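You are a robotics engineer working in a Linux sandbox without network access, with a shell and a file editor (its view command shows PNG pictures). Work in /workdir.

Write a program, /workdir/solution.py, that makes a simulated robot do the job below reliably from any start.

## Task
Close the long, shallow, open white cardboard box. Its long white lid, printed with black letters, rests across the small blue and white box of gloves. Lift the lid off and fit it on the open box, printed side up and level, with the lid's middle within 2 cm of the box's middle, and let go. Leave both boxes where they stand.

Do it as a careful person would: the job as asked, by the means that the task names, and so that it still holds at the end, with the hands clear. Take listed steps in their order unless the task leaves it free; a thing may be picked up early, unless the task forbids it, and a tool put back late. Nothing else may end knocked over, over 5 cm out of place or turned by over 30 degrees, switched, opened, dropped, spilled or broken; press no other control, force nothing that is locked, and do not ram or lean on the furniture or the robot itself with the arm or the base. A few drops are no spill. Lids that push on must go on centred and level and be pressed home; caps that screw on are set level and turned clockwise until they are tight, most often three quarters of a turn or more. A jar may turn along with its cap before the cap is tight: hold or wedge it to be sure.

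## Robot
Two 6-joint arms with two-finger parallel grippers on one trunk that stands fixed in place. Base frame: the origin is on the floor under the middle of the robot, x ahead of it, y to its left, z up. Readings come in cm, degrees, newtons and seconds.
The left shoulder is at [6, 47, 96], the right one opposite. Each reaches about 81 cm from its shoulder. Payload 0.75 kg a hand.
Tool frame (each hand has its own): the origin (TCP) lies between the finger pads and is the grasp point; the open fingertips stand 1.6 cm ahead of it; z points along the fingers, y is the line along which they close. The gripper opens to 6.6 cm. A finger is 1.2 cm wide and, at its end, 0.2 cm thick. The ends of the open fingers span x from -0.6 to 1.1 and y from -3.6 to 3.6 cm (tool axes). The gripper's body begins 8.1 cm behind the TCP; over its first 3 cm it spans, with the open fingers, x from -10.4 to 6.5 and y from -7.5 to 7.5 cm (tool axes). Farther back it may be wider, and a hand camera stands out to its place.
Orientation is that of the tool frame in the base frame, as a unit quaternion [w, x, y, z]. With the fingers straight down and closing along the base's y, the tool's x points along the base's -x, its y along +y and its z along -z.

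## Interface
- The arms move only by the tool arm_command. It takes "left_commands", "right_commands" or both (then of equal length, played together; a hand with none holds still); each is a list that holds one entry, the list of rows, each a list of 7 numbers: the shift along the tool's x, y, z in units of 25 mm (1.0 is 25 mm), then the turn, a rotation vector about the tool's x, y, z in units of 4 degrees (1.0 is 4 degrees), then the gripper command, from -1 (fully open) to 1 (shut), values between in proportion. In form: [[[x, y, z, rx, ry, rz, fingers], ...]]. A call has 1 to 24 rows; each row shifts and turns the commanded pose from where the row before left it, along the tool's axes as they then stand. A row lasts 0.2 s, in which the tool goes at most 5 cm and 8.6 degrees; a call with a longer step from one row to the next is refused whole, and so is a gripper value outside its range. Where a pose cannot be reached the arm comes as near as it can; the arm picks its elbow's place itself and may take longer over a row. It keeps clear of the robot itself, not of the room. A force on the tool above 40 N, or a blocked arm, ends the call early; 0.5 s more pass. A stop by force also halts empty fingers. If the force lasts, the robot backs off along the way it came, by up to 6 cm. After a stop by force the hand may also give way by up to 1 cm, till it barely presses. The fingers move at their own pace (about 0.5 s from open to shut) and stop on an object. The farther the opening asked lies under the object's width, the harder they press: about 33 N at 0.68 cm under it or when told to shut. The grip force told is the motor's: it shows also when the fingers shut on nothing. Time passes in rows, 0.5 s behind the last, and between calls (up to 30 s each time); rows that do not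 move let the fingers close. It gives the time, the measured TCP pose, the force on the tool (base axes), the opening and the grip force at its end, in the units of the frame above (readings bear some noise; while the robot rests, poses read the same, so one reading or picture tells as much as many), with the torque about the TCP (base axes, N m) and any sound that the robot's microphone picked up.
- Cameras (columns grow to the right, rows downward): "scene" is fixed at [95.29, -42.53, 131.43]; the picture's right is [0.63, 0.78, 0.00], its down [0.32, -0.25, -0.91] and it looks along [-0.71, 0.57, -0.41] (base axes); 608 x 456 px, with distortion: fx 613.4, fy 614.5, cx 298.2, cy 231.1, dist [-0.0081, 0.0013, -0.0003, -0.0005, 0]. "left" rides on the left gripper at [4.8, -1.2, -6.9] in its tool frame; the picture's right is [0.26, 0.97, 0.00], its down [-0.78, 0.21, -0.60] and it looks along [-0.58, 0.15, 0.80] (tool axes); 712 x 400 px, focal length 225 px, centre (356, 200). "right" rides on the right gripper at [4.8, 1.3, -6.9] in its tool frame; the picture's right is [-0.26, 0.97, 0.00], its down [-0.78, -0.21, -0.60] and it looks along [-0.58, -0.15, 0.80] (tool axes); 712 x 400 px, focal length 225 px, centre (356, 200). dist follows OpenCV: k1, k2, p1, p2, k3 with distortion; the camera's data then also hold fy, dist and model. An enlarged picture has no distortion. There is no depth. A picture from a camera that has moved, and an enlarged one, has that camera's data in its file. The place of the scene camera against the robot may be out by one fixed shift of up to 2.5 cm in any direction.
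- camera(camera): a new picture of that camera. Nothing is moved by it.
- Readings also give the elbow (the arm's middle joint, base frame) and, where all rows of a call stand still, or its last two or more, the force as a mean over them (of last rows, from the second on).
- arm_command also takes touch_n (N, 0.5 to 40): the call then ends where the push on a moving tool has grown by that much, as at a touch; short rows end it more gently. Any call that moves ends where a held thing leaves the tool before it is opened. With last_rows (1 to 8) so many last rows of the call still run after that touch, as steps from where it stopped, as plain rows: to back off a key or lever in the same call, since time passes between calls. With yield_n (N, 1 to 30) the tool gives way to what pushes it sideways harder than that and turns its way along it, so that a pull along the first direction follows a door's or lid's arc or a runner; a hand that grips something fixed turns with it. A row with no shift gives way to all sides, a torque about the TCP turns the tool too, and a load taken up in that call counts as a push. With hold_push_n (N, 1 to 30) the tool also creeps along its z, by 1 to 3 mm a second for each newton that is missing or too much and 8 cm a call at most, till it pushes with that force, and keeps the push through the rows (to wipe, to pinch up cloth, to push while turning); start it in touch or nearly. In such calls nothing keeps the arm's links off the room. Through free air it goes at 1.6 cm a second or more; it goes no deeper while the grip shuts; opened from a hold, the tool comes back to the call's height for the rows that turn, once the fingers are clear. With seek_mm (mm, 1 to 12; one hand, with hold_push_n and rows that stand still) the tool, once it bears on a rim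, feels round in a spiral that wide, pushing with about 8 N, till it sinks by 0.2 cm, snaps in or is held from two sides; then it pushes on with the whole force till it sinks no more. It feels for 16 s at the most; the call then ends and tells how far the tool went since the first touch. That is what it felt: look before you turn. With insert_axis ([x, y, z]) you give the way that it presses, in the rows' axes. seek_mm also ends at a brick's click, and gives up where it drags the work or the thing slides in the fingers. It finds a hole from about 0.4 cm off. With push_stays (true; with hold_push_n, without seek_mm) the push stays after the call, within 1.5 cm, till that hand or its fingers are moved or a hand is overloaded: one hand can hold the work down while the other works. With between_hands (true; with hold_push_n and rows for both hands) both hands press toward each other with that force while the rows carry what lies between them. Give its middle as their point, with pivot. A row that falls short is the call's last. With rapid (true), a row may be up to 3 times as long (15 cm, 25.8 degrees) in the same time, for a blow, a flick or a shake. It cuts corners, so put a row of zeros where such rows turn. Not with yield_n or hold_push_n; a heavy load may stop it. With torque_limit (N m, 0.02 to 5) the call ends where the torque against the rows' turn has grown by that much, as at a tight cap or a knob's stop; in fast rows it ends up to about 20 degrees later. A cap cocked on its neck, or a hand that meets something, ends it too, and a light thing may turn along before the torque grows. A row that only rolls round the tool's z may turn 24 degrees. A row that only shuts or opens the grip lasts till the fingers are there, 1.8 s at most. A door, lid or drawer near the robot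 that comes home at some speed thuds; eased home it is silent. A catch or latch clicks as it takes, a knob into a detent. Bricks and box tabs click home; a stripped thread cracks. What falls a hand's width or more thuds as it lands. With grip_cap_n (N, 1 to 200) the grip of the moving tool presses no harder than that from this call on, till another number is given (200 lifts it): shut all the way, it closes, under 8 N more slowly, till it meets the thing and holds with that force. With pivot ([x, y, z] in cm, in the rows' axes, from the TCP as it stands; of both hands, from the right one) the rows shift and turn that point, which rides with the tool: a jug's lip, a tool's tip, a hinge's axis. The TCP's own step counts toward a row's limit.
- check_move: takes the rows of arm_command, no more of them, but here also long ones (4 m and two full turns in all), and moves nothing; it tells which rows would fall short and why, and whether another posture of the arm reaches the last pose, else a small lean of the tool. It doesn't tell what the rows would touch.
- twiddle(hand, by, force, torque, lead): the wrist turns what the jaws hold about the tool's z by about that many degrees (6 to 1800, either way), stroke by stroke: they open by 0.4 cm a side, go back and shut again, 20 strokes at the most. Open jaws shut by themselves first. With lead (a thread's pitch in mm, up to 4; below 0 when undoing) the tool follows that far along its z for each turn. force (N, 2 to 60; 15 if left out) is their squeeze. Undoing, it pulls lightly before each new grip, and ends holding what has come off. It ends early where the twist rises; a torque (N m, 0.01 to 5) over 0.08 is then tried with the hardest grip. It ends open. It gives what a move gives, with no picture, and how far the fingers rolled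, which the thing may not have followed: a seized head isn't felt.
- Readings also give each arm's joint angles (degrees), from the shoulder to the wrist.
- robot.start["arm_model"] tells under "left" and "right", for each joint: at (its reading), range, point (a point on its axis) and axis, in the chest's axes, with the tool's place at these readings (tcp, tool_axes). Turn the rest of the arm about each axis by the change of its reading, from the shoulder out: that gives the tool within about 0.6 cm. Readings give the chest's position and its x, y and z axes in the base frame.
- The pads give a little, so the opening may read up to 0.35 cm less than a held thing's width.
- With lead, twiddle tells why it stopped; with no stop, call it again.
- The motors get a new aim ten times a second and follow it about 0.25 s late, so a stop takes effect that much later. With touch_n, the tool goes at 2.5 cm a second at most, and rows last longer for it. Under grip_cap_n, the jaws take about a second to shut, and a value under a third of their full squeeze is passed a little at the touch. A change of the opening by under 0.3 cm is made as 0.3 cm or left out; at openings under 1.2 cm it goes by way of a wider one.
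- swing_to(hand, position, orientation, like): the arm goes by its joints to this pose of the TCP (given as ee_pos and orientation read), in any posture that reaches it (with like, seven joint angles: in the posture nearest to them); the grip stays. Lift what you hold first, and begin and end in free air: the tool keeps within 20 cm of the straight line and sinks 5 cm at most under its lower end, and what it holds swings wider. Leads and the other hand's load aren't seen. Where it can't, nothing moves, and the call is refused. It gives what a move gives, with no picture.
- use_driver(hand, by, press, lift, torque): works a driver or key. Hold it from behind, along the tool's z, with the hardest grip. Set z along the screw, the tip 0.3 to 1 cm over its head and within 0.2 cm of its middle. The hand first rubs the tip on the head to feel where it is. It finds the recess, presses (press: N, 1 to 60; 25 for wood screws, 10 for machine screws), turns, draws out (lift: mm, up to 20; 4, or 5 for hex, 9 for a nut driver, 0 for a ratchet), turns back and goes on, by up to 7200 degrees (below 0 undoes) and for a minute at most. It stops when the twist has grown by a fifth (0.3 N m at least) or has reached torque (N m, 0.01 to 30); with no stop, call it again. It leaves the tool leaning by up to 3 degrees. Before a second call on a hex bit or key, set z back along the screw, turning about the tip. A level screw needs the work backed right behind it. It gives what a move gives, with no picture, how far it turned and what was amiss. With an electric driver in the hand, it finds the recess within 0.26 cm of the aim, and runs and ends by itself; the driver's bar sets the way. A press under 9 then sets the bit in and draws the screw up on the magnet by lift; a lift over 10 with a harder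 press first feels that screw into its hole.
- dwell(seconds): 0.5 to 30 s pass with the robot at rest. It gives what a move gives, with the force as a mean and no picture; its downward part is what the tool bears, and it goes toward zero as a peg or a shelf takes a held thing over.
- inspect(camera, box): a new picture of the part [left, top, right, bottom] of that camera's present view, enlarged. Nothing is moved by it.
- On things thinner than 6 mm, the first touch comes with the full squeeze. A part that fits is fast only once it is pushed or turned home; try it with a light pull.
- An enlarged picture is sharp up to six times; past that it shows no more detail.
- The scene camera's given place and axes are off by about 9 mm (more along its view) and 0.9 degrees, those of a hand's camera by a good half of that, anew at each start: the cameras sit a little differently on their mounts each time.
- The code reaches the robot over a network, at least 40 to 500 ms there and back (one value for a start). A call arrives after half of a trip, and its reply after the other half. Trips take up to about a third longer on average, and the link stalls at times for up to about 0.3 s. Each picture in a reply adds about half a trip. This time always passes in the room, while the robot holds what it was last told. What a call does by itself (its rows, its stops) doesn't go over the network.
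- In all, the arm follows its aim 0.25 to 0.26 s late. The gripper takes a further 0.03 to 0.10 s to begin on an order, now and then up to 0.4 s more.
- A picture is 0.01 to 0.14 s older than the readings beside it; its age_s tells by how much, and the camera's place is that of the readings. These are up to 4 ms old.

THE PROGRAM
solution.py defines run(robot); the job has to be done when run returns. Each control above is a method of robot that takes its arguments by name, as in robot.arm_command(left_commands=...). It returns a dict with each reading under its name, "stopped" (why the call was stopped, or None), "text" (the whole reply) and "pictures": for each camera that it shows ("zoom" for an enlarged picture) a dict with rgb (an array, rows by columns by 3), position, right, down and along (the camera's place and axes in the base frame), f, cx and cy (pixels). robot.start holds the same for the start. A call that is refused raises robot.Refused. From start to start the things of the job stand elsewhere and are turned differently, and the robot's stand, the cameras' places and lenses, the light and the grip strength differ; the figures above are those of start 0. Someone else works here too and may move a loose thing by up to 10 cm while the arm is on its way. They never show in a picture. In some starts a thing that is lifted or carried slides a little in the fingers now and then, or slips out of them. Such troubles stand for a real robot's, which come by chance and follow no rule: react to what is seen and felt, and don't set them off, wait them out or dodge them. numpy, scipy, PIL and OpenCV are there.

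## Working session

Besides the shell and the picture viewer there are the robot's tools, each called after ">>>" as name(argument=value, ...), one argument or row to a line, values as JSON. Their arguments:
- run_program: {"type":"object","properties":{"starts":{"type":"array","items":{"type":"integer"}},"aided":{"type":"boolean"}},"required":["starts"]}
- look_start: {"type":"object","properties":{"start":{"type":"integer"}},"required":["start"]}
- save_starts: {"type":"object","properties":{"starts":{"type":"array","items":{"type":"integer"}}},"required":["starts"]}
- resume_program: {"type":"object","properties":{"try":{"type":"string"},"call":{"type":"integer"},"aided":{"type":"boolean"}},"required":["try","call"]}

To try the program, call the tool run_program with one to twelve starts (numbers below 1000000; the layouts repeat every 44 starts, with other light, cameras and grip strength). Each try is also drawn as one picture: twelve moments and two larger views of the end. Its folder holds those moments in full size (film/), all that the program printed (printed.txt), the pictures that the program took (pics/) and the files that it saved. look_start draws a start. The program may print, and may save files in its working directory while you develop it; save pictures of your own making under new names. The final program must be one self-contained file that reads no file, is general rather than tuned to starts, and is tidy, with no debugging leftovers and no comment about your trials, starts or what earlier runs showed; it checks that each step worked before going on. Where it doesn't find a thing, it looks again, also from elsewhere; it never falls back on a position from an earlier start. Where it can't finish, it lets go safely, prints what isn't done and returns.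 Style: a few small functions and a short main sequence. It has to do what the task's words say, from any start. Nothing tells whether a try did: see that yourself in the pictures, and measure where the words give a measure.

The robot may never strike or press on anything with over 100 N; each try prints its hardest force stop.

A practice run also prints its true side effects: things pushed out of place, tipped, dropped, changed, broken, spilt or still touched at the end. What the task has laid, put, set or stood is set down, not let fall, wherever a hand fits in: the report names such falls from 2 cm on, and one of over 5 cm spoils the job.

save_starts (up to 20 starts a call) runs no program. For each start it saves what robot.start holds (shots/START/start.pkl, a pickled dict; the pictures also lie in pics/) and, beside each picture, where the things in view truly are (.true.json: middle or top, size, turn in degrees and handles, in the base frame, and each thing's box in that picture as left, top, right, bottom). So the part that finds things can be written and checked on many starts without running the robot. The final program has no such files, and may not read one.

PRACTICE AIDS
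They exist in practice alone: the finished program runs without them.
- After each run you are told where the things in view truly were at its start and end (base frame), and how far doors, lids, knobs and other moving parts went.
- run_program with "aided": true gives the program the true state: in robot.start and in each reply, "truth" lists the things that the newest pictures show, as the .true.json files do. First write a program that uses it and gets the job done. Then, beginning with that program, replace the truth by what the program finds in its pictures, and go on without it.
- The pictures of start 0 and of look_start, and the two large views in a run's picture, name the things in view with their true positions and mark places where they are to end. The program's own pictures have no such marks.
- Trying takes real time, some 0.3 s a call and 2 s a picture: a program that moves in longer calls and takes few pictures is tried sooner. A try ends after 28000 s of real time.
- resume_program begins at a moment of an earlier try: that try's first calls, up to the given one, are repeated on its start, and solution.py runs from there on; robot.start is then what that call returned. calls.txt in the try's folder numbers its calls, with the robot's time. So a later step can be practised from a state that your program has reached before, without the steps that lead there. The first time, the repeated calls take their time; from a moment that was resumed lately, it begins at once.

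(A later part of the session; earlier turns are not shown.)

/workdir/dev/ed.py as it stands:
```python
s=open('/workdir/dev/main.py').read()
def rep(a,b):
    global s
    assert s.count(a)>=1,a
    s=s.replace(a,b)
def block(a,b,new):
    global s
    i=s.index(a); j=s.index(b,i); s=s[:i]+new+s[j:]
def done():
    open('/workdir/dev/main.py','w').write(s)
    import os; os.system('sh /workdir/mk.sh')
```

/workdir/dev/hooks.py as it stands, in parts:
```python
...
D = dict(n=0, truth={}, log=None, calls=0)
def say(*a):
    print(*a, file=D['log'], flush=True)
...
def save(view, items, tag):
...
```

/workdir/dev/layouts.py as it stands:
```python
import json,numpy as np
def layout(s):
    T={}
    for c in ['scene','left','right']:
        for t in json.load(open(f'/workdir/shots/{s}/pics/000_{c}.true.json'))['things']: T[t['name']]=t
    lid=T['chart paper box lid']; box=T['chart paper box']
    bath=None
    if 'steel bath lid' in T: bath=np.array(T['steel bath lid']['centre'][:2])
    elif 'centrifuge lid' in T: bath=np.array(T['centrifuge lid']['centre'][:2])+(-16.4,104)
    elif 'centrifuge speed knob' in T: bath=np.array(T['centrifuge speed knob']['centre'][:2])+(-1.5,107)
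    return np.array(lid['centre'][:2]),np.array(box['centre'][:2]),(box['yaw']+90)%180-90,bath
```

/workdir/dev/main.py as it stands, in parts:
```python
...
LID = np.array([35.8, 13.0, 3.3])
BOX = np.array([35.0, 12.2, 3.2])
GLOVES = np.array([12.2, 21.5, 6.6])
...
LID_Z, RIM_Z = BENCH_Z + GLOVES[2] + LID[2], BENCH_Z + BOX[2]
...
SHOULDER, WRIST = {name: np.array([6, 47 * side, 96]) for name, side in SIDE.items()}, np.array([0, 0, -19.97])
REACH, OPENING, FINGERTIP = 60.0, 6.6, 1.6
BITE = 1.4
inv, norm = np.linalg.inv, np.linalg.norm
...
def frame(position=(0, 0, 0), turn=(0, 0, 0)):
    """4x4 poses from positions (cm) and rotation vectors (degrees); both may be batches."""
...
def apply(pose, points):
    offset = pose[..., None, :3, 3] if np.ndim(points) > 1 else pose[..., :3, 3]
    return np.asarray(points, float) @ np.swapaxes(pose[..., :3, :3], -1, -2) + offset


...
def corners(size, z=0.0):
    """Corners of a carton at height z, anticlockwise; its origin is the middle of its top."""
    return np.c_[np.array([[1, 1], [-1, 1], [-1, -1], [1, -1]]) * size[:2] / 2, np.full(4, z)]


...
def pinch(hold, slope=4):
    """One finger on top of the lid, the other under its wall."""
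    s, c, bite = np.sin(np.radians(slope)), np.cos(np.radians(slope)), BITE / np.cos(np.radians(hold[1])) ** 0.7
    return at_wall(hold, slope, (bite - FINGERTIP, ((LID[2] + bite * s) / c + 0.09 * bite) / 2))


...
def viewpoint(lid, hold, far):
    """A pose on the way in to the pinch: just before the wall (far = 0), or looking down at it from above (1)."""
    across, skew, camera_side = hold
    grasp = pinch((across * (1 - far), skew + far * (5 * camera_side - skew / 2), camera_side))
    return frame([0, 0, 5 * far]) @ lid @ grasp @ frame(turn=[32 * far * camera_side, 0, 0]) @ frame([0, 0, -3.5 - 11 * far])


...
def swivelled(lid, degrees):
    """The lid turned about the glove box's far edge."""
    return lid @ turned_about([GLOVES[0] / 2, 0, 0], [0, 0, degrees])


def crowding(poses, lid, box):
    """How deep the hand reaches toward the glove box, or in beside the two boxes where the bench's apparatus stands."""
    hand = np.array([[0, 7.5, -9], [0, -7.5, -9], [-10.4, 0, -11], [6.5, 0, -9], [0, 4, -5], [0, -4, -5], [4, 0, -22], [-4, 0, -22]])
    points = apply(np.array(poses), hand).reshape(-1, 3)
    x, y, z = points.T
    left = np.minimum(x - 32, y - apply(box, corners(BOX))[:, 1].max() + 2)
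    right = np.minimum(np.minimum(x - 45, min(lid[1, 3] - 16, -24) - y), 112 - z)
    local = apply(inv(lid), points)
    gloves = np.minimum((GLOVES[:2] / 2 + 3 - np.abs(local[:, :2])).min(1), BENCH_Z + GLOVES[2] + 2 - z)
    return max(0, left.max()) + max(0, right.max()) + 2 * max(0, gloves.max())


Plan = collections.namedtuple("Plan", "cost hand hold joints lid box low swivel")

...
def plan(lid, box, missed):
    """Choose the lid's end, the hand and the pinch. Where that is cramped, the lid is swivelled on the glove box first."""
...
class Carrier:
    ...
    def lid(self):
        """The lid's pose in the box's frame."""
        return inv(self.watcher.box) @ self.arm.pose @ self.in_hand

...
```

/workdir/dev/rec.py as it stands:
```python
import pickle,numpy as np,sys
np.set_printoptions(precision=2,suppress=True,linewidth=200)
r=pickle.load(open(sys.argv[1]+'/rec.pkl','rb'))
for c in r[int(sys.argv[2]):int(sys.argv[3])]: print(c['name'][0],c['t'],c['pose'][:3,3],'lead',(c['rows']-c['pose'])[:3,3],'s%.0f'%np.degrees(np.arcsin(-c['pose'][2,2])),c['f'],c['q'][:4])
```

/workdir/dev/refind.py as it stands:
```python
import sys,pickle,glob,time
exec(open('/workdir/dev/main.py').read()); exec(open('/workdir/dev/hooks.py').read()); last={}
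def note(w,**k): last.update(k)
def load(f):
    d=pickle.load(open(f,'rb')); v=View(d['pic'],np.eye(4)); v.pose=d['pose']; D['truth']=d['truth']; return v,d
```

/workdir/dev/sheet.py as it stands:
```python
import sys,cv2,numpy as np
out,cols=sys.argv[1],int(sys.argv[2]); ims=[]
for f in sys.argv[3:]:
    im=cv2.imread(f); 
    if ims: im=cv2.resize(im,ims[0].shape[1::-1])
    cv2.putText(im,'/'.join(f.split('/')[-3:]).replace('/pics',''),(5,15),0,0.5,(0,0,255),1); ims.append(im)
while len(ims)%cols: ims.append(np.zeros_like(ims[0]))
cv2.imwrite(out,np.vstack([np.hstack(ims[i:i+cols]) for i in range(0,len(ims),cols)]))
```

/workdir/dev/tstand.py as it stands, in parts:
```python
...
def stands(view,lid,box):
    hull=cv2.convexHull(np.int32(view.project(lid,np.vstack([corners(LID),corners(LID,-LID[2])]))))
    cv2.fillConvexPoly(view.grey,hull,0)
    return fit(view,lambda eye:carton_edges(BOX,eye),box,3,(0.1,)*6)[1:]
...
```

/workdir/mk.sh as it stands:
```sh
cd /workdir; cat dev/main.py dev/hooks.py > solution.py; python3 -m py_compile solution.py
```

View /workdir/runs/052_start220/film.png

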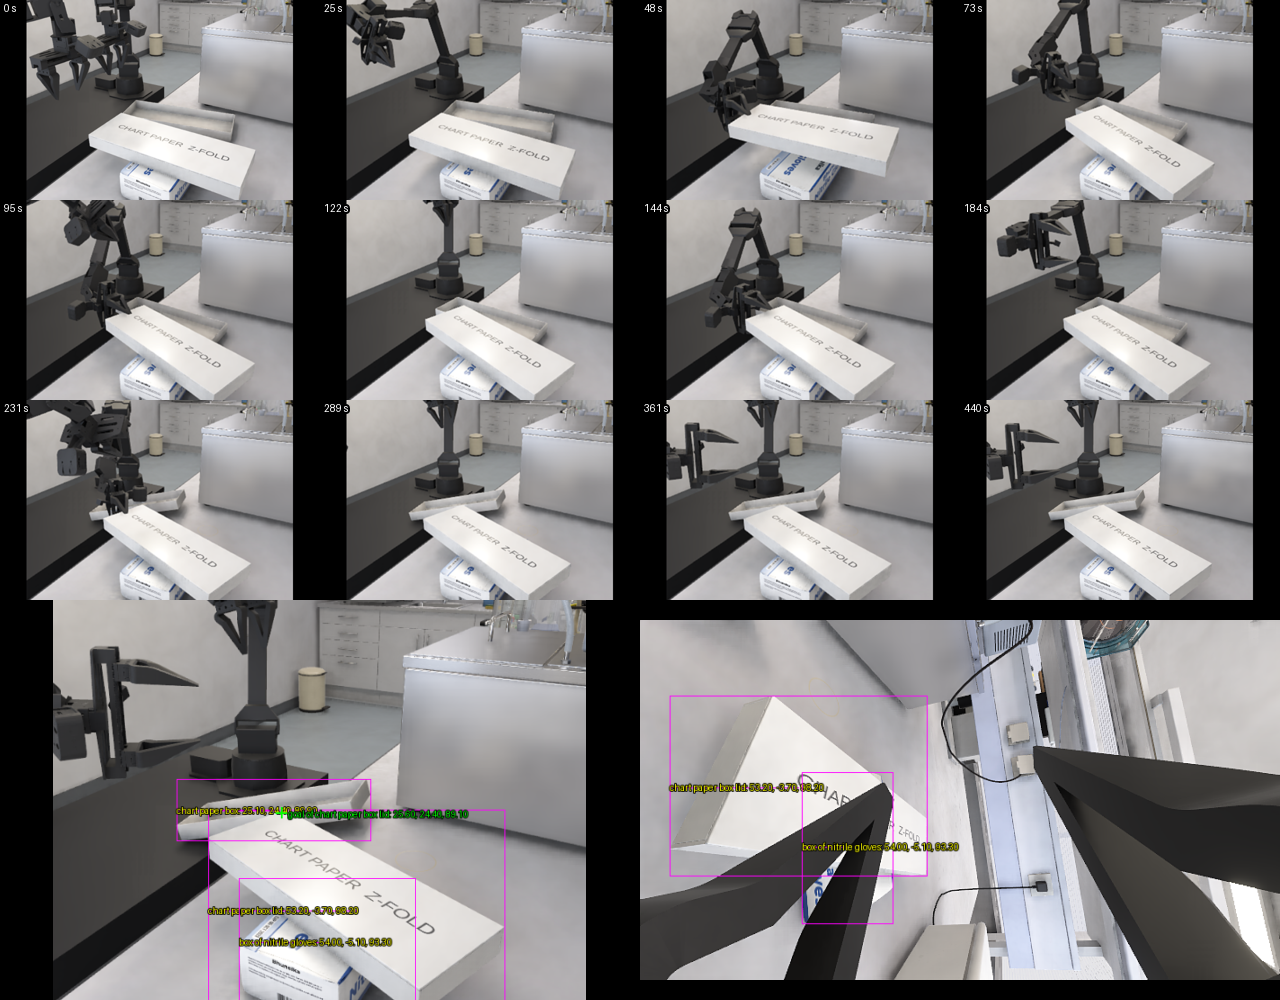

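```bash
cd /workdir; cat dev/tplan.py; python3 dev/tplan.py > /tmp/plan_before.txt; python3 - <<'E'
exec(open('/workdir/dev/ed.py').read())
block('def crowding(','Plan = collections','''def depth_in(points, pose, size, margin):
    """How deep the points reach into a carton that is grown by the margin all round, and half of it on top."""
    local = apply(inv(pose), points)
    return np.minimum((size[:2] / 2 + margin - np.abs(local[:, :2])).min(1), margin / 2 - local[:, 2])


def crowding(poses, lid, box):
    """How deep the hand reaches toward either box, or in beside the two, where the bench's apparatus stands."""
    points = apply(np.array(poses), HAND).reshape(-1, 3)
    x, y, z = points.T
    left = np.minimum(x - 32, y - apply(box, corners(BOX))[:, 1].max() + 2)
    right = np.minimum(np.minimum(x - 45, min(lid[1, 3] - 16, -24) - y), 112 - z)
    gloves = depth_in(points, lid @ frame([0, 0, -LID[2]]), GLOVES, 3.5)
    return sum(max(0, depth.max()) for depth in (left, right, 2 * gloves, 2 * depth_in(points, box, BOX, 3.5)))


''')
rep('''REACH, OPENING''','''HAND = np.array([[0, 7.5, -9], [0, -7.5, -9], [-10.4, 0, -11], [6.5, 0, -9],
                 [0, 4, -5], [0, -4, -5], [4, 0, -22], [-4, 0, -22]])
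REACH, OPENING''')
done()
E
python3 dev/tplan.py > /tmp/plan_after.txt; diff /tmp/plan_before.txt /tmp/plan_after.txt
```

```text
exec(open('/workdir/dev/refind.py').read()); exec(open('/workdir/dev/layouts.py').read())
import multiprocessing as mp
def job(s):
    l,b,y,bath=layout(s); lid=frame([*l,LID_Z]); box=frame([*b,RIM_Z],[0,0,y]); t=time.time(); o=f'{s} {l} {b} {y:.0f}:'
    for k in range(3):
        w=plan(lid,box,[]); o+=f' {w.hand} {w.hold} sw{w.swivel} end{w.lid[0,0]:.0f} c{w.cost:.1f} |'
        if not w.swivel: break
        lid=swivelled(w.lid,w.swivel)
    return o+f' {time.time()-t:.0f}s'
for o in mp.Pool(2).map(job,range(32)): print(o)
6c6
< 5 [ 41. -18.] [40.1 21.8] -1: left (0, -60, -1) sw-35 end1 c7.2 | left (0, 15, 1) sw0 end1 c1.5 | 3s
---
> 5 [ 41. -18.] [40.1 21.8] -1: left (0, -60, -1) sw-35 end1 c7.2 | left (0, 15, 1) sw0 end1 c1.5 | 4s
10,11c10,11
< 9 [ 50.6 -13. ] [54.6 21.8] -31: left (0, -45, -1) sw-35 end1 c11.5 | left (-3, 45, 1) sw0 end1 c6.5 | 5s
< 10 [ 49.  -16.3] [50.3 14.6] -26: right (0, 15, -1) sw-35 end1 c6.5 | left (0, 15, 1) sw0 end1 c1.1 | 3s
---
> 9 [ 50.6 -13. ] [54.6 21.8] -31: left (0, -45, -1) sw-35 end1 c13.2 | left (0, 45, 1) sw0 end1 c8.2 | 6s
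> 10 [ 49.  -16.3] [50.3 14.6] -26: right (0, 15, -1) sw-35 end1 c6.5 | left (0, 15, 1) sw0 end1 c1.1 | 4s
14,22c14,22
< 13 [49.  -7.2] [50.  17.5] -21: right (0, 30, 1) sw-20 end1 c5.2 | left (0, 15, 1) sw0 end1 c1.1 | 3s
< 14 [39.1 -8. ] [41.3 24.8] -10: left (0, -45, -1) sw-20 end1 c7.4 | left (0, 30, 1) sw0 end1 c3.1 | 3s
< 15 [ 42.1 -18. ] [53.6  6. ] -18: right (3, 15, -1) sw-35 end1 c7.2 | left (0, 15, 1) sw0 end1 c1.5 | 3s
< 16 [49.  -4.5] [46.9 22.5] -12: right (0, 30, 1) sw-20 end1 c5.2 | left (0, 15, 1) sw0 end1 c1.1 | 3s
< 17 [54.8 -8. ] [64.1 12.4] 6: left (0, -15, -1) sw-20 end1 c6.0 | left (0, 0, 1) sw0 end1 c2.0 | 3s
< 18 [ 49.  -20.8] [46.  15.5] 80: right (0, -45, -1) sw0 end1 c13.3 | 2s
< 19 [ 63.2 -18. ] [57.3 10.2] -22: right (0, 30, 1) sw-35 end1 c11.1 | left (-3, 15, 1) sw0 end1 c6.5 | 5s
< 20 [49.  -1.2] [56.5 22.1] -8: left (0, -15, -1) sw-20 end1 c6.5 | left (0, 30, 1) sw0 end1 c2.6 | 3s
< 21 [ 49.  -10.3] [60.9 16.4] 11: right (0, 0, -1) sw-20 end1 c5.1 | left (0, 0, -1) sw0 end1 c1.2 | 3s
---
> 13 [49.  -7.2] [50.  17.5] -21: right (0, 30, 1) sw-20 end1 c5.2 | left (0, 15, 1) sw0 end1 c1.1 | 4s
> 14 [39.1 -8. ] [41.3 24.8] -10: left (0, -45, -1) sw-20 end1 c7.4 | left (0, 30, 1) sw0 end1 c3.1 | 5s
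> 15 [ 42.1 -18. ] [53.6  6. ] -18: right (3, 15, -1) sw-35 end1 c7.2 | left (0, 15, 1) sw0 end1 c1.5 | 4s
> 16 [49.  -4.5] [46.9 22.5] -12: right (0, 30, 1) sw-20 end1 c5.2 | left (0, 15, 1) sw0 end1 c1.1 | 4s
> 17 [54.8 -8. ] [64.1 12.4] 6: left (0, -15, -1) sw-20 end1 c6.0 | left (0, 0, 1) sw0 end1 c2.0 | 4s
> 18 [ 49.  -20.8] [46.  15.5] 80: right (0, -45, -1) sw0 end1 c13.3 | 3s
> 19 [ 63.2 -18. ] [57.3 10.2] -22: right (0, 30, 1) sw-35 end1 c11.1 | left (-3, 15, 1) sw0 end1 c6.5 | 6s
> 20 [49.  -1.2] [56.5 22.1] -8: left (0, -15, -1) sw-20 end1 c6.5 | left (0, 30, 1) sw0 end1 c2.6 | 4s
> 21 [ 49.  -10.3] [60.9 16.4] 11: right (0, 0, -1) sw-20 end1 c5.1 | left (0, 0, -1) sw0 end1 c1.2 | 4s
24c24
< 23 [49.  -8.4] [53.6 18.7] -5: right (0, 30, 1) sw-20 end1 c4.8 | left (0, 0, 1) sw0 end1 c0.7 | 3s
---
> 23 [49.  -8.4] [53.6 18.7] -5: right (0, 30, 1) sw-20 end1 c4.8 | left (0, 0, 1) sw0 end1 c0.7 | 2s
26c26
< 25 [44.   0.4] [35.8 31.3] -16: left (0, -30, -1) sw-20 end1 c21.3 | left (0, 45, 1) sw0 end1 c17.3 | 4s
---
> 25 [44.   0.4] [35.8 31.3] -16: left (0, -30, -1) sw-20 end1 c21.9 | left (0, 45, 1) sw0 end1 c17.9 | 4s
29c29
< 28 [ 64.9 -18. ] [62.7 13.4] -28: right (0, 30, 1) sw-35 end1 c13.5 | left (-3, 15, 1) sw0 end1 c8.8 | 5s
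---
> 28 [ 64.9 -18. ] [62.7 13.4] -28: right (0, 30, 1) sw-35 end1 c13.5 | left (-3, 15, 1) sw0 end1 c8.8 | 4s
```

```bash
cd /workdir; ls runs/052_start220/film runs/051_start220/film; python3 - <<'E'
from PIL import Image
import glob
fs=sorted(glob.glob('/workdir/runs/052_start220/film/*.png')); gs=sorted(glob.glob('/workdir/runs/051_start220/film/*.png'))
sel=[fs[2],fs[3],fs[4],fs[6],fs[7],fs[10],gs[2],gs[3]]
W=Image.new('RGB',(1600,800))
for i,f in enumerate(sel):
    im=Image.open(f); s=im.size[0]/608
    im=im.crop((int(0*s),int(20*s),int(320*s),int(340*s))).resize((400,400),Image.LANCZOS).point(lambda v:int(255*(v/255)**0.55))
    W.paste(im,(i%4*400,i//4*400))
W.save('/workdir/tmp_hand.png')
E
python3 dev/rec.py runs/052_start220 0 400 | awk '$2>195 && $2<232' | cut -c1-150
```

```text
runs/051_start220/film:
00_0s.png
01_26s.png
02_48s.png
03_70s.png
04_95s.png
05_121s.png
06_144s.png
07_178s.png
08_220s.png
09_275s.png
10_339s.png
11_400s.png

runs/052_start220/film:
00_0s.png
01_25s.png
02_48s.png
03_73s.png
04_95s.png
05_122s.png
06_144s.png
07_184s.png
08_231s.png
09_289s.png
10_361s.png
11_440s.png
r 197.6 [ 40.62 -35.31 124.03] lead [-0.98  0.09  1.09] s34 [14.6, -1.2, 7.8] [-8.2, -6.5, 0.0, 79.6]
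l 204.9 [ 26.42   8.75 113.52] lead [-0.07  0.1  -0.06] s36 [2.1, -1.7, 4.8] [77.1, -10.6, 0.0, 103.2]
l 206.6 [ 26.38   8.8  113.34] lead [-0.03  0.05  0.12] s36 [0.9, -3.4, 5.2] [77.2, -10.5, 0.0, 103.3]
l 210.4 [ 29.87   7.94 102.96] lead [ 0.22  0.12 -0.01] s19 [0.7, -2.9, 5.8] [72.6, -3.2, 0.0, 127.3]
l 211.7 [ 30.04   7.88 101.77] lead [0.2  0.02 0.05] s19 [1.8, -3.3, 6.6] [72.6, -1.4, 0.0, 127.7]
l 214.6 [34.52  6.6  97.26] lead [ 0.42 -0.26  0.58] s7 [-8.1, 9.5, 5.4] [67.7, 14.8, 0.0, 127.5]
l 216.0 [34.77  6.21 97.85] lead [ 0.36 -0.21  0.54] s6 [-6.1, 11.5, 6.9] [67.6, 15.0, 0.0, 126.5]
l 218.7 [38.33  4.66 97.76] lead [ 0.48 -0.03  0.54] s4 [-6.9, 11.1, 2.5] [64.1, 20.4, 0.0, 119.6]
l 220.0 [38.77  5.06 97.32] lead [-0.02  0.05  0.36] s4 [1.8, -0.9, 6.3] [63.5, 20.8, 0.0, 119.7]
l 221.4 [38.49  4.92 97.22] lead [-0.21 -0.08  2.1 ] s4 [4.4, -8.8, -8.9] [63.9, 20.8, 0.0, 119.8]
l 223.6 [38.25  4.5  97.96] lead [-0.04 -0.29  2.51] s5 [-1.3, 4.0, -10.6] [64.5, 19.6, 0.0, 118.9]
l 224.9 [38.27  4.45 97.7 ] lead [ 0.04 -0.3   0.81] s6 [-4.6, 12.7, 3.6] [64.6, 19.9, 0.0, 118.8]
l 226.2 [38.31  4.42 97.8 ] lead [-0.02 -0.09  2.21] s5 [-0.3, 1.0, -4.9] [64.6, 19.9, 0.0, 118.7]
l 228.6 [38.31  4.4  97.9 ] lead [-0.02 -0.07  2.11] s5 [0.9, -2.0, -0.2] [64.6, 19.9, 0.0, 118.6]
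r 231.4 [ 40.21  -3.54 117.87] lead [-0.02  0.19  0.78] s44 [-13.6, -14.4, -10.3] [41.4, 19.4, 0.0, 52.2]
```

View /workdir/tmp_hand.png

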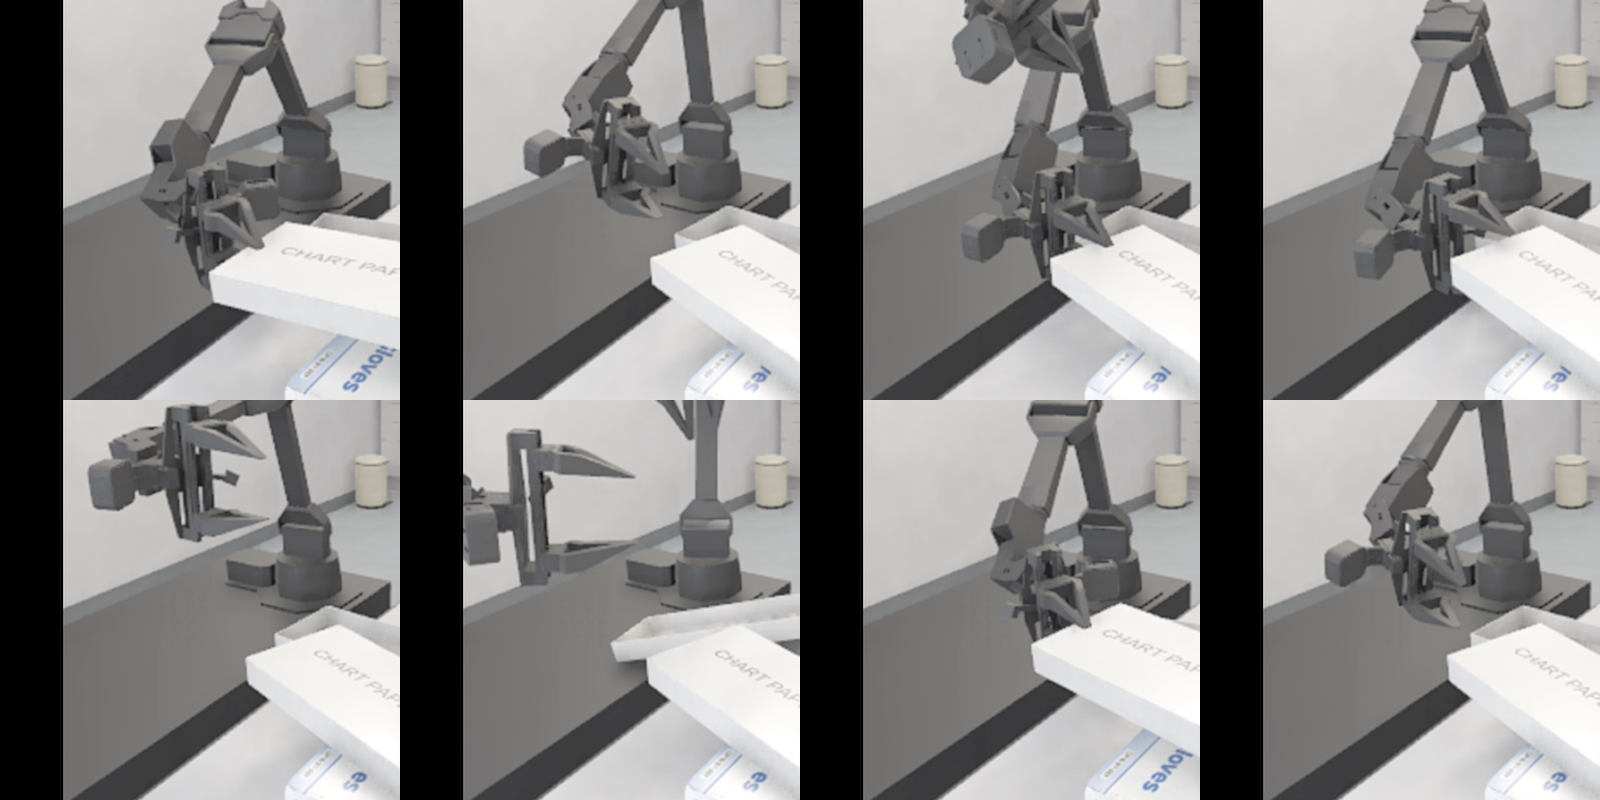

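```bash
cd /workdir; python3 - <<'E'
exec(open('/workdir/dev/ed.py').read())
block('HAND = np.array','REACH, OPENING','''HAND = np.array([[2.5, 7.5, -9], [2.5, -7.5, -9], [-2.5, 7.5, -9], [-2.5, -7.5, -9], [-10.4, 0, -11], [6.5, 0, -9],
                 [0, 4, -5], [0, -4, -5], [4, 0, -22], [-4, 0, -22]])
''')
rep('GLOVES, 3.5)','GLOVES, 3)')
rep('BOX, 3.5)','BOX, 3)')
done()
E
python3 dev/tplan.py > /tmp/plan_after.txt; sed -i 's/ [0-9]*s$//' /tmp/plan_before.txt /tmp/plan_after.txt; diff /tmp/plan_before.txt /tmp/plan_after.txt | grep '^[<>]' | sort -k2,2n -s
```

```text
< 9 [ 50.6 -13. ] [54.6 21.8] -31: left (0, -45, -1) sw-35 end1 c11.5 | left (-3, 45, 1) sw0 end1 c6.5 |
> 9 [ 50.6 -13. ] [54.6 21.8] -31: left (0, -45, -1) sw-35 end1 c12.5 | left (-3, 45, 1) sw0 end1 c7.6 |
< 18 [ 49.  -20.8] [46.  15.5] 80: right (0, -45, -1) sw0 end1 c13.3 |
> 18 [ 49.  -20.8] [46.  15.5] 80: right (0, -45, -1) sw0 end1 c13.7 |
< 27 [54.  -1.8] [49.8 17.6] -2: left (0, -15, -1) sw0 end1 c1.1 |
> 27 [54.  -1.8] [49.8 17.6] -2: left (0, 0, -1) sw0 end1 c1.9 |
```

```bash
cd /workdir; cat > dev/tplan3.py <<'E'
exec(open('/workdir/dev/refind.py').read())
import multiprocessing as mp
def job(s):
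    r=np.random.default_rng(s)
    while 1:
        l=np.array([r.uniform(36,63),r.uniform(-20,5)]); b=l+[r.uniform(-13,12),r.uniform(19,38)]; y=r.uniform(-32,32)
        lid=frame([*l,LID_Z]); box=frame([*b,RIM_Z],[0,0,y])
        c=apply(box,corners(BOX)); edge=np.vstack([np.linspace(c[i],c[i-1],30) for i in range(4)])
        if 36<b[0]<66 and 5<b[1]<33 and depth_in(edge,lid@frame([0,0,-3.3]),GLOVES,2).max()<0: break
    o=f'{s} {l.round()} {b.round()} {y:.0f}:'; worst=-9
    for k in range(3):
        try: w=plan(lid,box,[])
        except Trouble: return 9,o+' NO PLAN'
        g=pinch(w.hold); path=[viewpoint(w.lid,w.hold,f) for f in (.3,.2,.1,0)]+[w.lid@g]
        if w.swivel: path+=[swivelled(w.lid,w.swivel)@g@frame([0,0,-d]) for d in (0,2.5,5)]
        d=depth_in(apply(np.array(path),HAND).reshape(-1,3),box,BOX,3).max(); worst=max(worst,d)
        o+=f' {w.hand} {w.hold} sw{w.swivel} c{w.cost:.1f} d{d:.1f}|'
        if not w.swivel: break
        lid=swivelled(w.lid,w.swivel)
    else: return 9,o+' LOOP'
    return worst,o
R=mp.Pool(2).map(job,range(100)); R.sort(reverse=True)
for w,o in R[:14]: print(o)
E
python3 dev/tplan3.py
```

```text
43 [ 54. -19.] [41. 16.] 6: right (0, 15, -1) sw-35 c6.2 d-3.1| left (0, 0, 1) sw0 c0.9 d-0.0|
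29 [37. -7.] [37. 17.] -24: left (0, -45, -1) sw-20 c11.7 d-0.6| left (0, 30, 1) sw0 c7.3 d-11.8|
70 [ 40. -12.] [38. 11.] -18: left (-3, -45, -1) sw-20 c7.9 d-0.7| left (0, 15, 1) sw0 c2.8 d-5.9|
64 [61. -7.] [50. 18.] 23: left (0, -30, -1) sw0 c2.6 d-0.9|
3 [ 38. -14.] [45. 16.] -26: left (0, -45, -1) sw-35 c6.9 d-1.5| left (0, 15, 1) sw0 c1.6 d-9.3|
0 [ 53. -13.] [41.  6.] 20: right (0, 0, 1) sw0 c0.9 d-1.6|
73 [ 49. -12.] [43. 25.] -18: left (0, -45, -1) sw-35 c7.9 d-2.1| left (0, 30, 1) sw0 c2.9 d-11.8|
1 [47.  1.] [45. 30.] -30: left (0, -15, -1) sw-35 c28.6 d-2.4| left (-3, 60, 1) sw0 c23.9 d-16.0|
23 [55. -4.] [45. 17.] 10: left (0, -15, -1) sw0 c1.8 d-2.4|
16 [51. -9.] [41. 16.] 8: left (0, -30, -1) sw0 c3.0 d-3.3|
44 [ 39. -14.] [36. 24.] -22: left (0, -45, -1) sw-35 c16.3 d-3.3| left (0, 45, 1) sw0 c11.4 d-16.0|
79 [50. -5.] [40. 15.] 29: right (0, 15, 1) sw0 c1.6 d-3.4|
59 [52.  1.] [42. 27.] -20: left (0, -15, -1) sw-20 c9.2 d-3.6| left (0, 45, 1) sw0 c5.3 d-11.7|
8 [47. -9.] [43. 12.] -1: left (0, -30, -1) sw0 c2.6 d-3.7|
```

```bash
cd /workdir; cat > dev/fake2.py <<'E'

_sq = squeeze_home
def squeeze_home(arm, lid, hold, nudge):
    D['sq'] = D.get('sq', 0) + 1
    say('nudge', nudge)
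    return _sq(arm, lid, hold, 2.0 if D['sq'] == 1 else nudge)
E
cat dev/main.py dev/hooks.py dev/fake2.py > solution.py; python3 -m py_compile solution.py
```

```text
(no output)
```

>>> run_program(
  starts=[220,245,223,238,229,247],
  aided=true,
)

```text
start 220: the program ran to its end; ended at 152 s after 94 calls; force stops 0; side effects: none; picture: runs/053_start220/film.png
truly, at the start (base frame, cm): chart paper box lid middle [54.0, -5.1, 98.2], turned 0.0 degrees; chart paper box middle [44.8, 19.5, 91.6], turned -170.0 degrees; box of nitrile gloves middle [54.0, -5.1, 93.3], turned -90.0 degrees
truly, at the end (base frame, cm): chart paper box lid middle [46.7, 20.0, 91.9], turned 11.0 degrees; chart paper box middle [46.6, 20.0, 91.6], turned -169.0 degrees; box of nitrile gloves middle [54.0, -5.1, 93.3], turned -90.0 degrees
truly, parts that move: centrifuge speed knob turns from 0 (shut) to 270 (open) degrees: 0 at the start, 0 to 0 on the way, 0 at the end; centrifuge lid turns from 0 (shut) to 100 (open) degrees: -0 at the start, -0 to -0 on the way, -0 at the end

start 245: the program ran to its end; ended at 209 s after 124 calls; force stops 0; side effects: none; picture: runs/053_start245/film.png
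truly, at the start (base frame, cm): chart paper box lid middle [44.0, 0.4, 98.2], turned 0.0 degrees; chart paper box middle [35.8, 31.3, 91.6], turned 164.0 degrees; centrifuge speed knob middle [48.1, -46.0, 93.2], turned to 0.0 degrees (shut 0.0, open 270.0); centrifuge power button middle [48.7, -51.4, 92.6], slid to -0.0 (shut 0.0, open 0.2); centrifuge lid middle [62.9, -43.0, 107.6], turned to -0.0 degrees (shut 0.0, open 100.0); steel bath lid middle [46.5, 61.0, 120.7], turned -90.0 degrees; centrifuge middle [63.2, -43.0, 98.0], turned -90.0 degrees; box of nitrile gloves middle [44.0, 0.4, 93.3], turned -90.0 degrees
truly, at the end (base frame, cm): chart paper box lid middle [37.6, 31.0, 91.9], turned -14.0 degrees; chart paper box middle [37.6, 31.1, 91.6], turned 166.0 degrees; box of nitrile gloves middle [44.0, 0.4, 93.3], turned -90.0 degrees
truly, parts that move: centrifuge speed knob turns from 0 (shut) to 270 (open) degrees: 0 at the start, 0 to 0 on the way, 0 at the end; centrifuge power button slides from 0 (shut) to 2 (open) mm: -0 at the start, -0 to -0 on the way, -0 at the end; centrifuge lid turns from 0 (shut) to 100 (open) degrees: -0 at the start, -0 to -0 on the way, -0 at the end

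start 223: the program ran to its end; ended at 135 s after 91 calls; force stops 0; side effects: none; picture: runs/053_start223/film.png
truly, at the start (base frame, cm): chart paper box lid middle [44.3, -13.0, 98.2], turned 0.0 degrees; chart paper box middle [52.2, 20.0, 91.6], turned 28.0 degrees; centrifuge power button middle [53.7, -56.4, 92.6], slid to -0.0 (shut 0.0, open 0.2); centrifuge speed knob middle [53.1, -51.0, 93.2], turned to 0.0 degrees (shut 0.0, open 270.0); box of nitrile gloves middle [44.3, -13.0, 93.3], turned -90.0 degrees; centrifuge lid middle [67.9, -48.0, 107.6], turned to -0.0 degrees (shut 0.0, open 100.0); centrifuge middle [68.2, -48.0, 98.0], turned -90.0 degrees
truly, at the end (base frame, cm): chart paper box lid middle [54.2, 20.8, 91.9], turned 28.0 degrees; chart paper box middle [54.1, 20.7, 91.6], turned 28.0 degrees; box of nitrile gloves middle [44.3, -13.0, 93.3], turned -90.0 degrees
truly, parts that move: centrifuge power button slides from 0 (shut) to 2 (open) mm: -0 at the start, -0 to -0 on the way, -0 at the end; centrifuge speed knob turns from 0 (shut) to 270 (open) degrees: 0 at the start, 0 to 0 on the way, 0 at the end; centrifuge lid turns from 0 (shut) to 100 (open) degrees: -0 at the start, -0 to -0 on the way, -0 at the end

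start 238: the program ran to its end; ended at 293 s after 164 calls; force stops 0; side effects: none; picture: runs/053_start238/film.png
truly, at the start (base frame, cm): chart paper box lid middle [49.0, -20.8, 98.2], turned 0.0 degrees; chart paper box middle [46.0, 15.5, 91.6], turned 80.0 degrees; centrifuge power button middle [53.7, -56.4, 92.6], slid to -0.0 (shut 0.0, open 0.2); centrifuge speed knob middle [53.1, -51.0, 93.2], turned to 0.0 degrees (shut 0.0, open 270.0); box of nitrile gloves middle [49.0, -20.8, 93.3], turned -90.0 degrees; centrifuge lid middle [67.9, -48.0, 107.6], turned to -0.0 degrees (shut 0.0, open 100.0)
truly, at the end (base frame, cm): chart paper box lid middle [49.0, -20.8, 98.2], turned 0.0 degrees; chart paper box middle [46.0, 15.5, 91.6], turned 80.0 degrees; steel bath lid middle [51.5, 56.0, 120.7], turned -90.0 degrees
truly, parts that move: centrifuge power button slides from 0 (shut) to 2 (open) mm: -0 at the start, -0 to -0 on the way, -0 at the end; centrifuge speed knob turns from 0 (shut) to 270 (open) degrees: 0 at the start, 0 to 0 on the way, 0 at the end; centrifuge lid turns from 0 (shut) to 100 (open) degrees: -0 at the start, -0 to -0 on the way, -0 at the end
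Trouble: the lid is not where it was
Trouble: the lid is not where it was
Trouble: the lid is not where it was
Trouble: the lid is not where it was
Trouble: the lid is not where it was
Trouble: the lid is not where it was
Not done: the lid is not seated on the box.

start 229: the program ran to its end; ended at 215 s after 125 calls; force stops 0; side effects: none; picture: runs/053_start229/film.png
truly, at the start (base frame, cm): chart paper box lid middle [50.6, -13.0, 98.2], turned 0.0 degrees; chart paper box middle [54.6, 21.8, 91.6], turned -31.0 degrees; centrifuge power button middle [58.7, -56.4, 92.6], slid to -0.0 (shut 0.0, open 0.2); centrifuge speed knob middle [58.1, -51.0, 93.2], turned to 0.0 degrees (shut 0.0, open 270.0); box of nitrile gloves middle [50.6, -13.0, 93.3], turned -90.0 degrees; centrifuge lid middle [72.9, -48.0, 107.6], turned to -0.0 degrees (shut 0.0, open 100.0)
truly, at the end (base frame, cm): chart paper box lid middle [57.0, 21.2, 91.9], turned -29.0 degrees; chart paper box middle [56.8, 21.2, 91.6], turned -29.0 degrees; box of nitrile gloves middle [50.6, -13.0, 93.3], turned -90.0 degrees; steel bath lid middle [56.5, 56.0, 120.7], turned -90.0 degrees; warming bath return hose middle [67.3, 43.0, 128.3]
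truly, parts that move: centrifuge power button slides from 0 (shut) to 2 (open) mm: -0 at the start, -0 to -0 on the way, -0 at the end; centrifuge speed knob turns from 0 (shut) to 270 (open) degrees: 0 at the start, 0 to 0 on the way, 0 at the end; centrifuge lid turns from 0 (shut) to 100 (open) degrees: -0 at the start, -0 to -0 on the way, -0 at the end

start 247: the program ran to its end; ended at 181 s after 114 calls; force stops 0; side effects: none; picture: runs/053_start247/film.png
truly, at the start (base frame, cm): chart paper box lid middle [54.0, -1.8, 98.2], turned 0.0 degrees; chart paper box middle [49.8, 17.6, 91.6], turned 178.0 degrees; box of nitrile gloves middle [54.0, -1.8, 93.3], turned -90.0 degrees
truly, at the end (base frame, cm): chart paper box lid middle [51.3, 18.0, 91.9], turned 0.0 degrees; chart paper box middle [51.2, 18.0, 91.6], turned 180.0 degrees; box of nitrile gloves middle [54.0, -1.8, 93.3], turned -90.0 degrees
truly, parts that move: centrifuge lid turns from 0 (shut) to 100 (open) degrees: -0 at the start, -0 to -0 on the way, -0 at the end; centrifuge speed knob turns from 0 (shut) to 270 (open) degrees: 0 at the start, 0 to 0 on the way, 0 at the end; centrifuge power button slides from 0 (shut) to 2 (open) mm: -0 at the start, -0 to -0 on the way, -0 at the end
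```

```bash
cd /workdir; for d in runs/053_*; do echo == $d; sed -n '/^end/,$p' $d/log.txt | grep -v 'find\|^away\|near m' | sed 's/  */ /g' | cut -c1-150; done
```

```text
== runs/053_start220
end [-0.16 0.26 1.78] ypr 0.8 5.0 -0.0 L[44.4 19.7 93.4] y11 t5 z[90.2 96.6] B[44.0 19.7] y-169.0
squarest hold=(0, 0, -1) margin=15.368679251981888
nudge 0
before 123.2 [29.41 18.16 94.34] s48 w 6.6 0.0 L[46.1 20.1 93.4] y11 t5 z[90.2 96.6] B[45.7 20.0] y-169.0
touch 124.7 [29.48 18.14 94.09] s47 w 6.6 0.0 L[46.2 20.0 93.4] y11 t5 z[90.2 96.6] B[45.8 20.0] y-169.0
closed 130.9 [29.49 18.11 94.08] s47 w 6.46 5.4 L[46.1 19.9 93.3] y11 t5 z[90.2 96.5] B[45.8 19.9] y-169.0
rock 139.5 [28.33 18.03 93.44] s36 w 4.35 0.1 L[46.7 20.0 91.9] y11 t0 z[90.2 93.5] B[46.6 20.0] y-169.0
end [1.93 0.05 0.29] ypr 1.1 0.0 -0.0 L[46.7 20.0 91.9] y11 t0 z[90.2 93.5] B[46.6 20.0] y-169.0
== runs/053_start223
end [-0.21 0.41 1.93] ypr 2.2 5.4 -0.6 L[51.7 20.1 93.4] y30 t5 z[90.2 96.6] B[51.3 20.0] y30.0
squarest hold=(0, -11.25, -1) margin=13.650582605341754
nudge 0
before 106.7 [38.42 12.84 96.13] s41 w 6.59 0.0 L[53.5 20.6 93.4] y29 t5 z[90.2 96.6] B[53.1 20.5] y29.0
touch 108.0 [38.58 12.9 95.42] s41 w 6.59 0.0 L[53.7 20.7 93.4] y29 t5 z[90.2 96.6] B[53.3 20.6] y29.0
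closed 114.0 [38.68 12.89 95.42] s40 w 5.86 6.7 L[53.9 20.6 93.4] y29 t5 z[90.2 96.6] B[53.6 20.6] y29.0
rock 122.3 [37.7 12.45 95.07] s30 w 4.37 0.0 L[54.2 20.8 91.9] y28 t0 z[90.2 93.5] B[54.1 20.7] y28.0
end [ 2.08 -0.19 0.5 ] ypr 0.4 0.4 -0.7 L[54.2 20.8 91.9] y28 t0 z[90.2 93.5] B[54.1 20.7] y28.0
== runs/053_start229
end [0.17 0.52 1.7 ] ypr 2.7 4.8 0.2 L[54.9 22.2 93.4] y-29 t5 z[90.2 96.6] B[54.2 22.5] y-29.0
squarest hold=(0, 22.5, 1) margin=17.446475856124483
nudge 0
before 183.6 [41.39 27.26 96.22] s36 w 6.6 0.2 L[56.8 21.2 93.4] y-28 t5 z[90.2 96.6] B[56.2 21.5] y-29.0
touch 185.2 [41.48 27.28 95.41] s36 w 6.6 0.8 L[56.9 21.1 93.3] y-28 t5 z[90.1 96.5] B[56.2 21.5] y-29.0
closed 191.4 [41.49 27.25 95.42] s36 w 6.44 5.3 L[56.9 21.1 93.3] y-28 t5 z[90.1 96.5] B[56.2 21.4] y-29.0
rock 200.1 [40.56 27.75 94.97] s27 w 4.19 0.0 L[57.0 21.2 91.9] y-29 t0 z[90.2 93.5] B[56.8 21.2] y-29.0
end [2.27 0.8 0.25] ypr 2.4 -0.1 0.2 L[57.0 21.2 91.9] y-29 t0 z[90.2 93.5] B[56.8 21.2] y-29.0
== runs/053_start238
== runs/053_start245
end [-0.42 0.27 1.79] ypr 2.1 4.7 0.3 L[35.4 31.7 93.4] y-14 t5 z[90.2 96.6] B[34.8 31.8] y166.0
squarest hold=(0, 45, 1) margin=6.656041788122167
nudge 0
before 177.2 [21.11 34.79 95.09] s28 w 6.59 0.1 L[37.5 31.1 93.4] y-14 t5 z[90.2 96.6] B[36.9 31.3] y166.0
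touch 178.9 [21.22 34.77 94.65] s28 w 6.59 0.4 L[37.5 31.1 93.3] y-14 t5 z[90.1 96.5] B[36.9 31.3] y166.0
closed 185.1 [21.32 34.8 94.6 ] s28 w 6.56 6.8 L[37.6 31.1 93.3] y-14 t5 z[90.1 96.5] B[37.1 31.3] y166.0
rock 194.0 [20.16 35.06 94.21] s24 w 4.29 0.0 L[37.6 31.0 91.9] y-14 t0 z[90.2 93.5] B[37.6 31.1] y166.0
end [1.83 0.24 0.33] ypr 2.0 -0.1 0.2 L[37.6 31.0 91.9] y-14 t0 z[90.2 93.5] B[37.6 31.1] y166.0
== runs/053_start247
end [0.02 0.44 1.77] ypr 1.4 4.8 0.3 L[49.2 18.2 93.4] y0 t5 z[90.2 96.6] B[48.8 18.1] y180.0
squarest hold=(0, 0, -1) margin=28.11777810216998
nudge 0
before 151.2 [34. 19.4 95.07] s45 w 6.58 0.4 L[50.8 18.2 93.4] y0 t5 z[90.2 96.6] B[50.4 18.1] y180.0
touch 152.8 [34.18 19.47 94.64] s44 w 6.61 1.6 L[50.9 18.2 93.4] y0 t5 z[90.2 96.6] B[50.5 18.1] y180.0
closed 159.1 [34.21 19.43 94.63] s44 w 6.5 5.9 L[50.9 18.1 93.3] y0 t5 z[90.2 96.5] B[50.6 18.0] y180.0
rock 167.8 [33.11 19.48 94.02] s33 w 4.2 0.1 L[51.3 18.0 91.9] y0 t0 z[90.2 93.5] B[51.2 18.0] y180.0
end [2.01 0.34 0.26] ypr 1.2 -0.1 0.3 L[51.3 18.0 91.9] y0 t0 z[90.2 93.5] B[51.2 18.0] y180.0
```

```bash
cd /workdir; sed 's/  */ /g' runs/053_start238/log.txt | cut -c1-150 | head -50; cd runs/053_start238; python3 ../../dev/sheet.py ../../tmp_s.png 3 $(ls d0[3-9]_*.jpg d1[0-8]_*.jpg | head -15)
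```

```text
L[49.0 -20.8 98.2] y0 t0 z[96.6 99.9] B[46.0 15.5] y80.0
0 fingers m0.98 [ 0.19 -0.08 0.3 ] ypr 0.1 -0.1 -0.1
0 fingers m0.94 [0.23 0.16 0.35] ypr 0.3 -0.0 0.1
1 find box m0.76 sat0.00 [45.44 14.46 91.83] ypr 79.0 1.4 1.1 
2 find box m0.77 sat0.00 [45.41 14.44 91.82] ypr 79.0 1.3 0.7 
3 find lid m0.60 sat0.00 [ 53.35 -4.1 100.29] ypr 79.3 3.4 -3.2 
4 find lid m0.57 sat0.00 [54.43 -3.64 99.32] ypr 79.1 1.2 -5.1 
5 find lid m0.00 sat0.00 
6 find lid m0.63 sat0.00 [56.41 7.8 95.82] ypr 78.2 5.2 -6.6 
7 find lid m0.64 sat0.00 [56.11 6.94 96.47] ypr 78.2 5.0 -6.5 
8 find lid m0.00 sat0.00 
9 find lid m0.87 sat0.00 [ 43.02 -21.71 101.88] ypr -2.6 -9.2 -1.2 
10 find lid m0.82 sat0.00 [ 43.03 -21.72 101.92] ypr -2.5 -9.0 -1.2 
plan right ((0, -15, -1), 20) [ 37.64 -20.74 98.51] ypr -2.6 -0.0 -0.0 [46. 15.2 92.44] ypr 79.0 0.0 0.0
11 fingers m0.59 [-0.45 -0.43 0.95] ypr -0.0 0.0 0.2
12 find lid m0.61 sat0.00 [ 39.52 -22.21 103.82] ypr -1.3 -0.6 2.2 off [ 1.96 -1.73 5.11]
13 find lid m0.65 sat0.00 [ 44.84 -22.05 103.08] ypr -0.9 0.4 2.5 off [ 7.25 -1.43 4.7 ]
trouble text=the lid is not where it was
14 find box m0.77 sat0.00 [45.45 14.53 91.9 ] ypr 79.0 1.6 1.0 
15 find box m0.78 sat0.00 [45.42 14.48 91.84] ypr -101.0 -1.4 -0.7 
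16 find lid m0.55 sat0.00 [54.6 -3.41 98.79] ypr 79.1 0.2 -3.6 
17 find lid m0.60 sat0.00 [ 53.38 -4.18 100.09] ypr 79.3 2.6 -3.5 
18 find lid m0.00 sat0.00 
19 find lid m0.51 sat0.00 [56.84 7.96 96.04] ypr 79.9 6.8 -7.8 
20 find lid m0.65 sat0.00 [55.67 6.29 98.08] ypr 77.5 8.3 -6.5 
21 find lid m0.62 sat0.00 [47.4 10.27 96.43] ypr 79.0 9.0 3.6 
22 find lid m0.58 sat0.00 [47.07 11.52 95.53] ypr 79.2 8.5 1.5 
23 find lid m0.91 sat0.00 [ 42.23 -21.66 102.74] ypr -2.6 -8.2 -1.1 
24 find lid m0.86 sat0.00 [ 43.03 -21.71 101.77] ypr -2.7 -9.4 -0.6 
plan right ((-3, -30, 1), 20) [ 37.3 -21.07 98.29] ypr -2.8 -0.0 -0.0 [46.05 15.26 92.49] ypr -101.0 -0.0 -0.0
25 fingers m0.58 [-0.21 0.1 0.49] ypr 0.1 -0.0 -0.2
26 find lid m0.60 sat0.00 [ 34.33 -19.73 102.6 ] ypr -4.3 1.5 -1.1 off [-3.06 1.66 4.77]
27 find lid m0.41 sat0.00 [ 32.31 -33.14 104.14] ypr -18.4 -1.5 -15.9 off [-3.82 -7.93 5.45]
trouble text=the lid is not where it was
28 find box m0.77 sat0.00 [45.46 14.52 91.88] ypr 79.0 1.6 1.1 
29 find box m0.77 sat0.00 [45.44 14.46 91.86] ypr 79.0 1.5 0.9 
30 find lid m0.58 sat0.00 [ 53.27 -4.49 100.71] ypr 79.4 4.0 -3.5 
31 find lid m0.59 sat0.00 [ 53.31 -4.21 100.43] ypr 79.2 3.7 -3.6 
32 find lid m0.65 sat0.00 [ 53.67 -4.22 100.22] ypr 79.1 3.9 -2.9 
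33 find lid m0.52 sat0.00 [54.51 -3.21 98.78] ypr 79.0 0.6 -4.1 
34 find lid m0.49 sat0.00 [56.53 6.88 96.53] ypr 78.1 4.9 4.6 
35 find lid m0.66 sat0.00 [55.96 6.17 96.54] ypr 78.4 3.6 -6.1 
36 find lid m0.00 sat0.07 
37 find lid m0.86 sat0.00 [ 43.03 -21.72 101.8 ] ypr -2.5 -9.2 -0.9 
38 find lid m0.85 sat0.00 [ 43.03 -21.72 101.84] ypr -2.5 -9.3 -1.2 
plan right ((3, -15, -1), 20) [ 37.44 -20.73 98.33] ypr -2.6 -0.0 -0.0 [46.16 15.31 92.56] ypr 79.0 0.0 0.0
39 fingers m0.58 [-0.51 -0.55 1.1 ] ypr -0.0 0.1 0.3
40 find lid m0.62 sat0.00 [ 39.44 -22.23 103.82] ypr -1.4 -0.7 2.3 off [ 2.09 -1.73 5.27]
41 find lid m0.67 sat0.00 [ 46.26 -19.56 105.93] ypr 2.8 -11.3 4.8 off [9.49 0.09 4.14]
trouble text=the lid is not where it was
```

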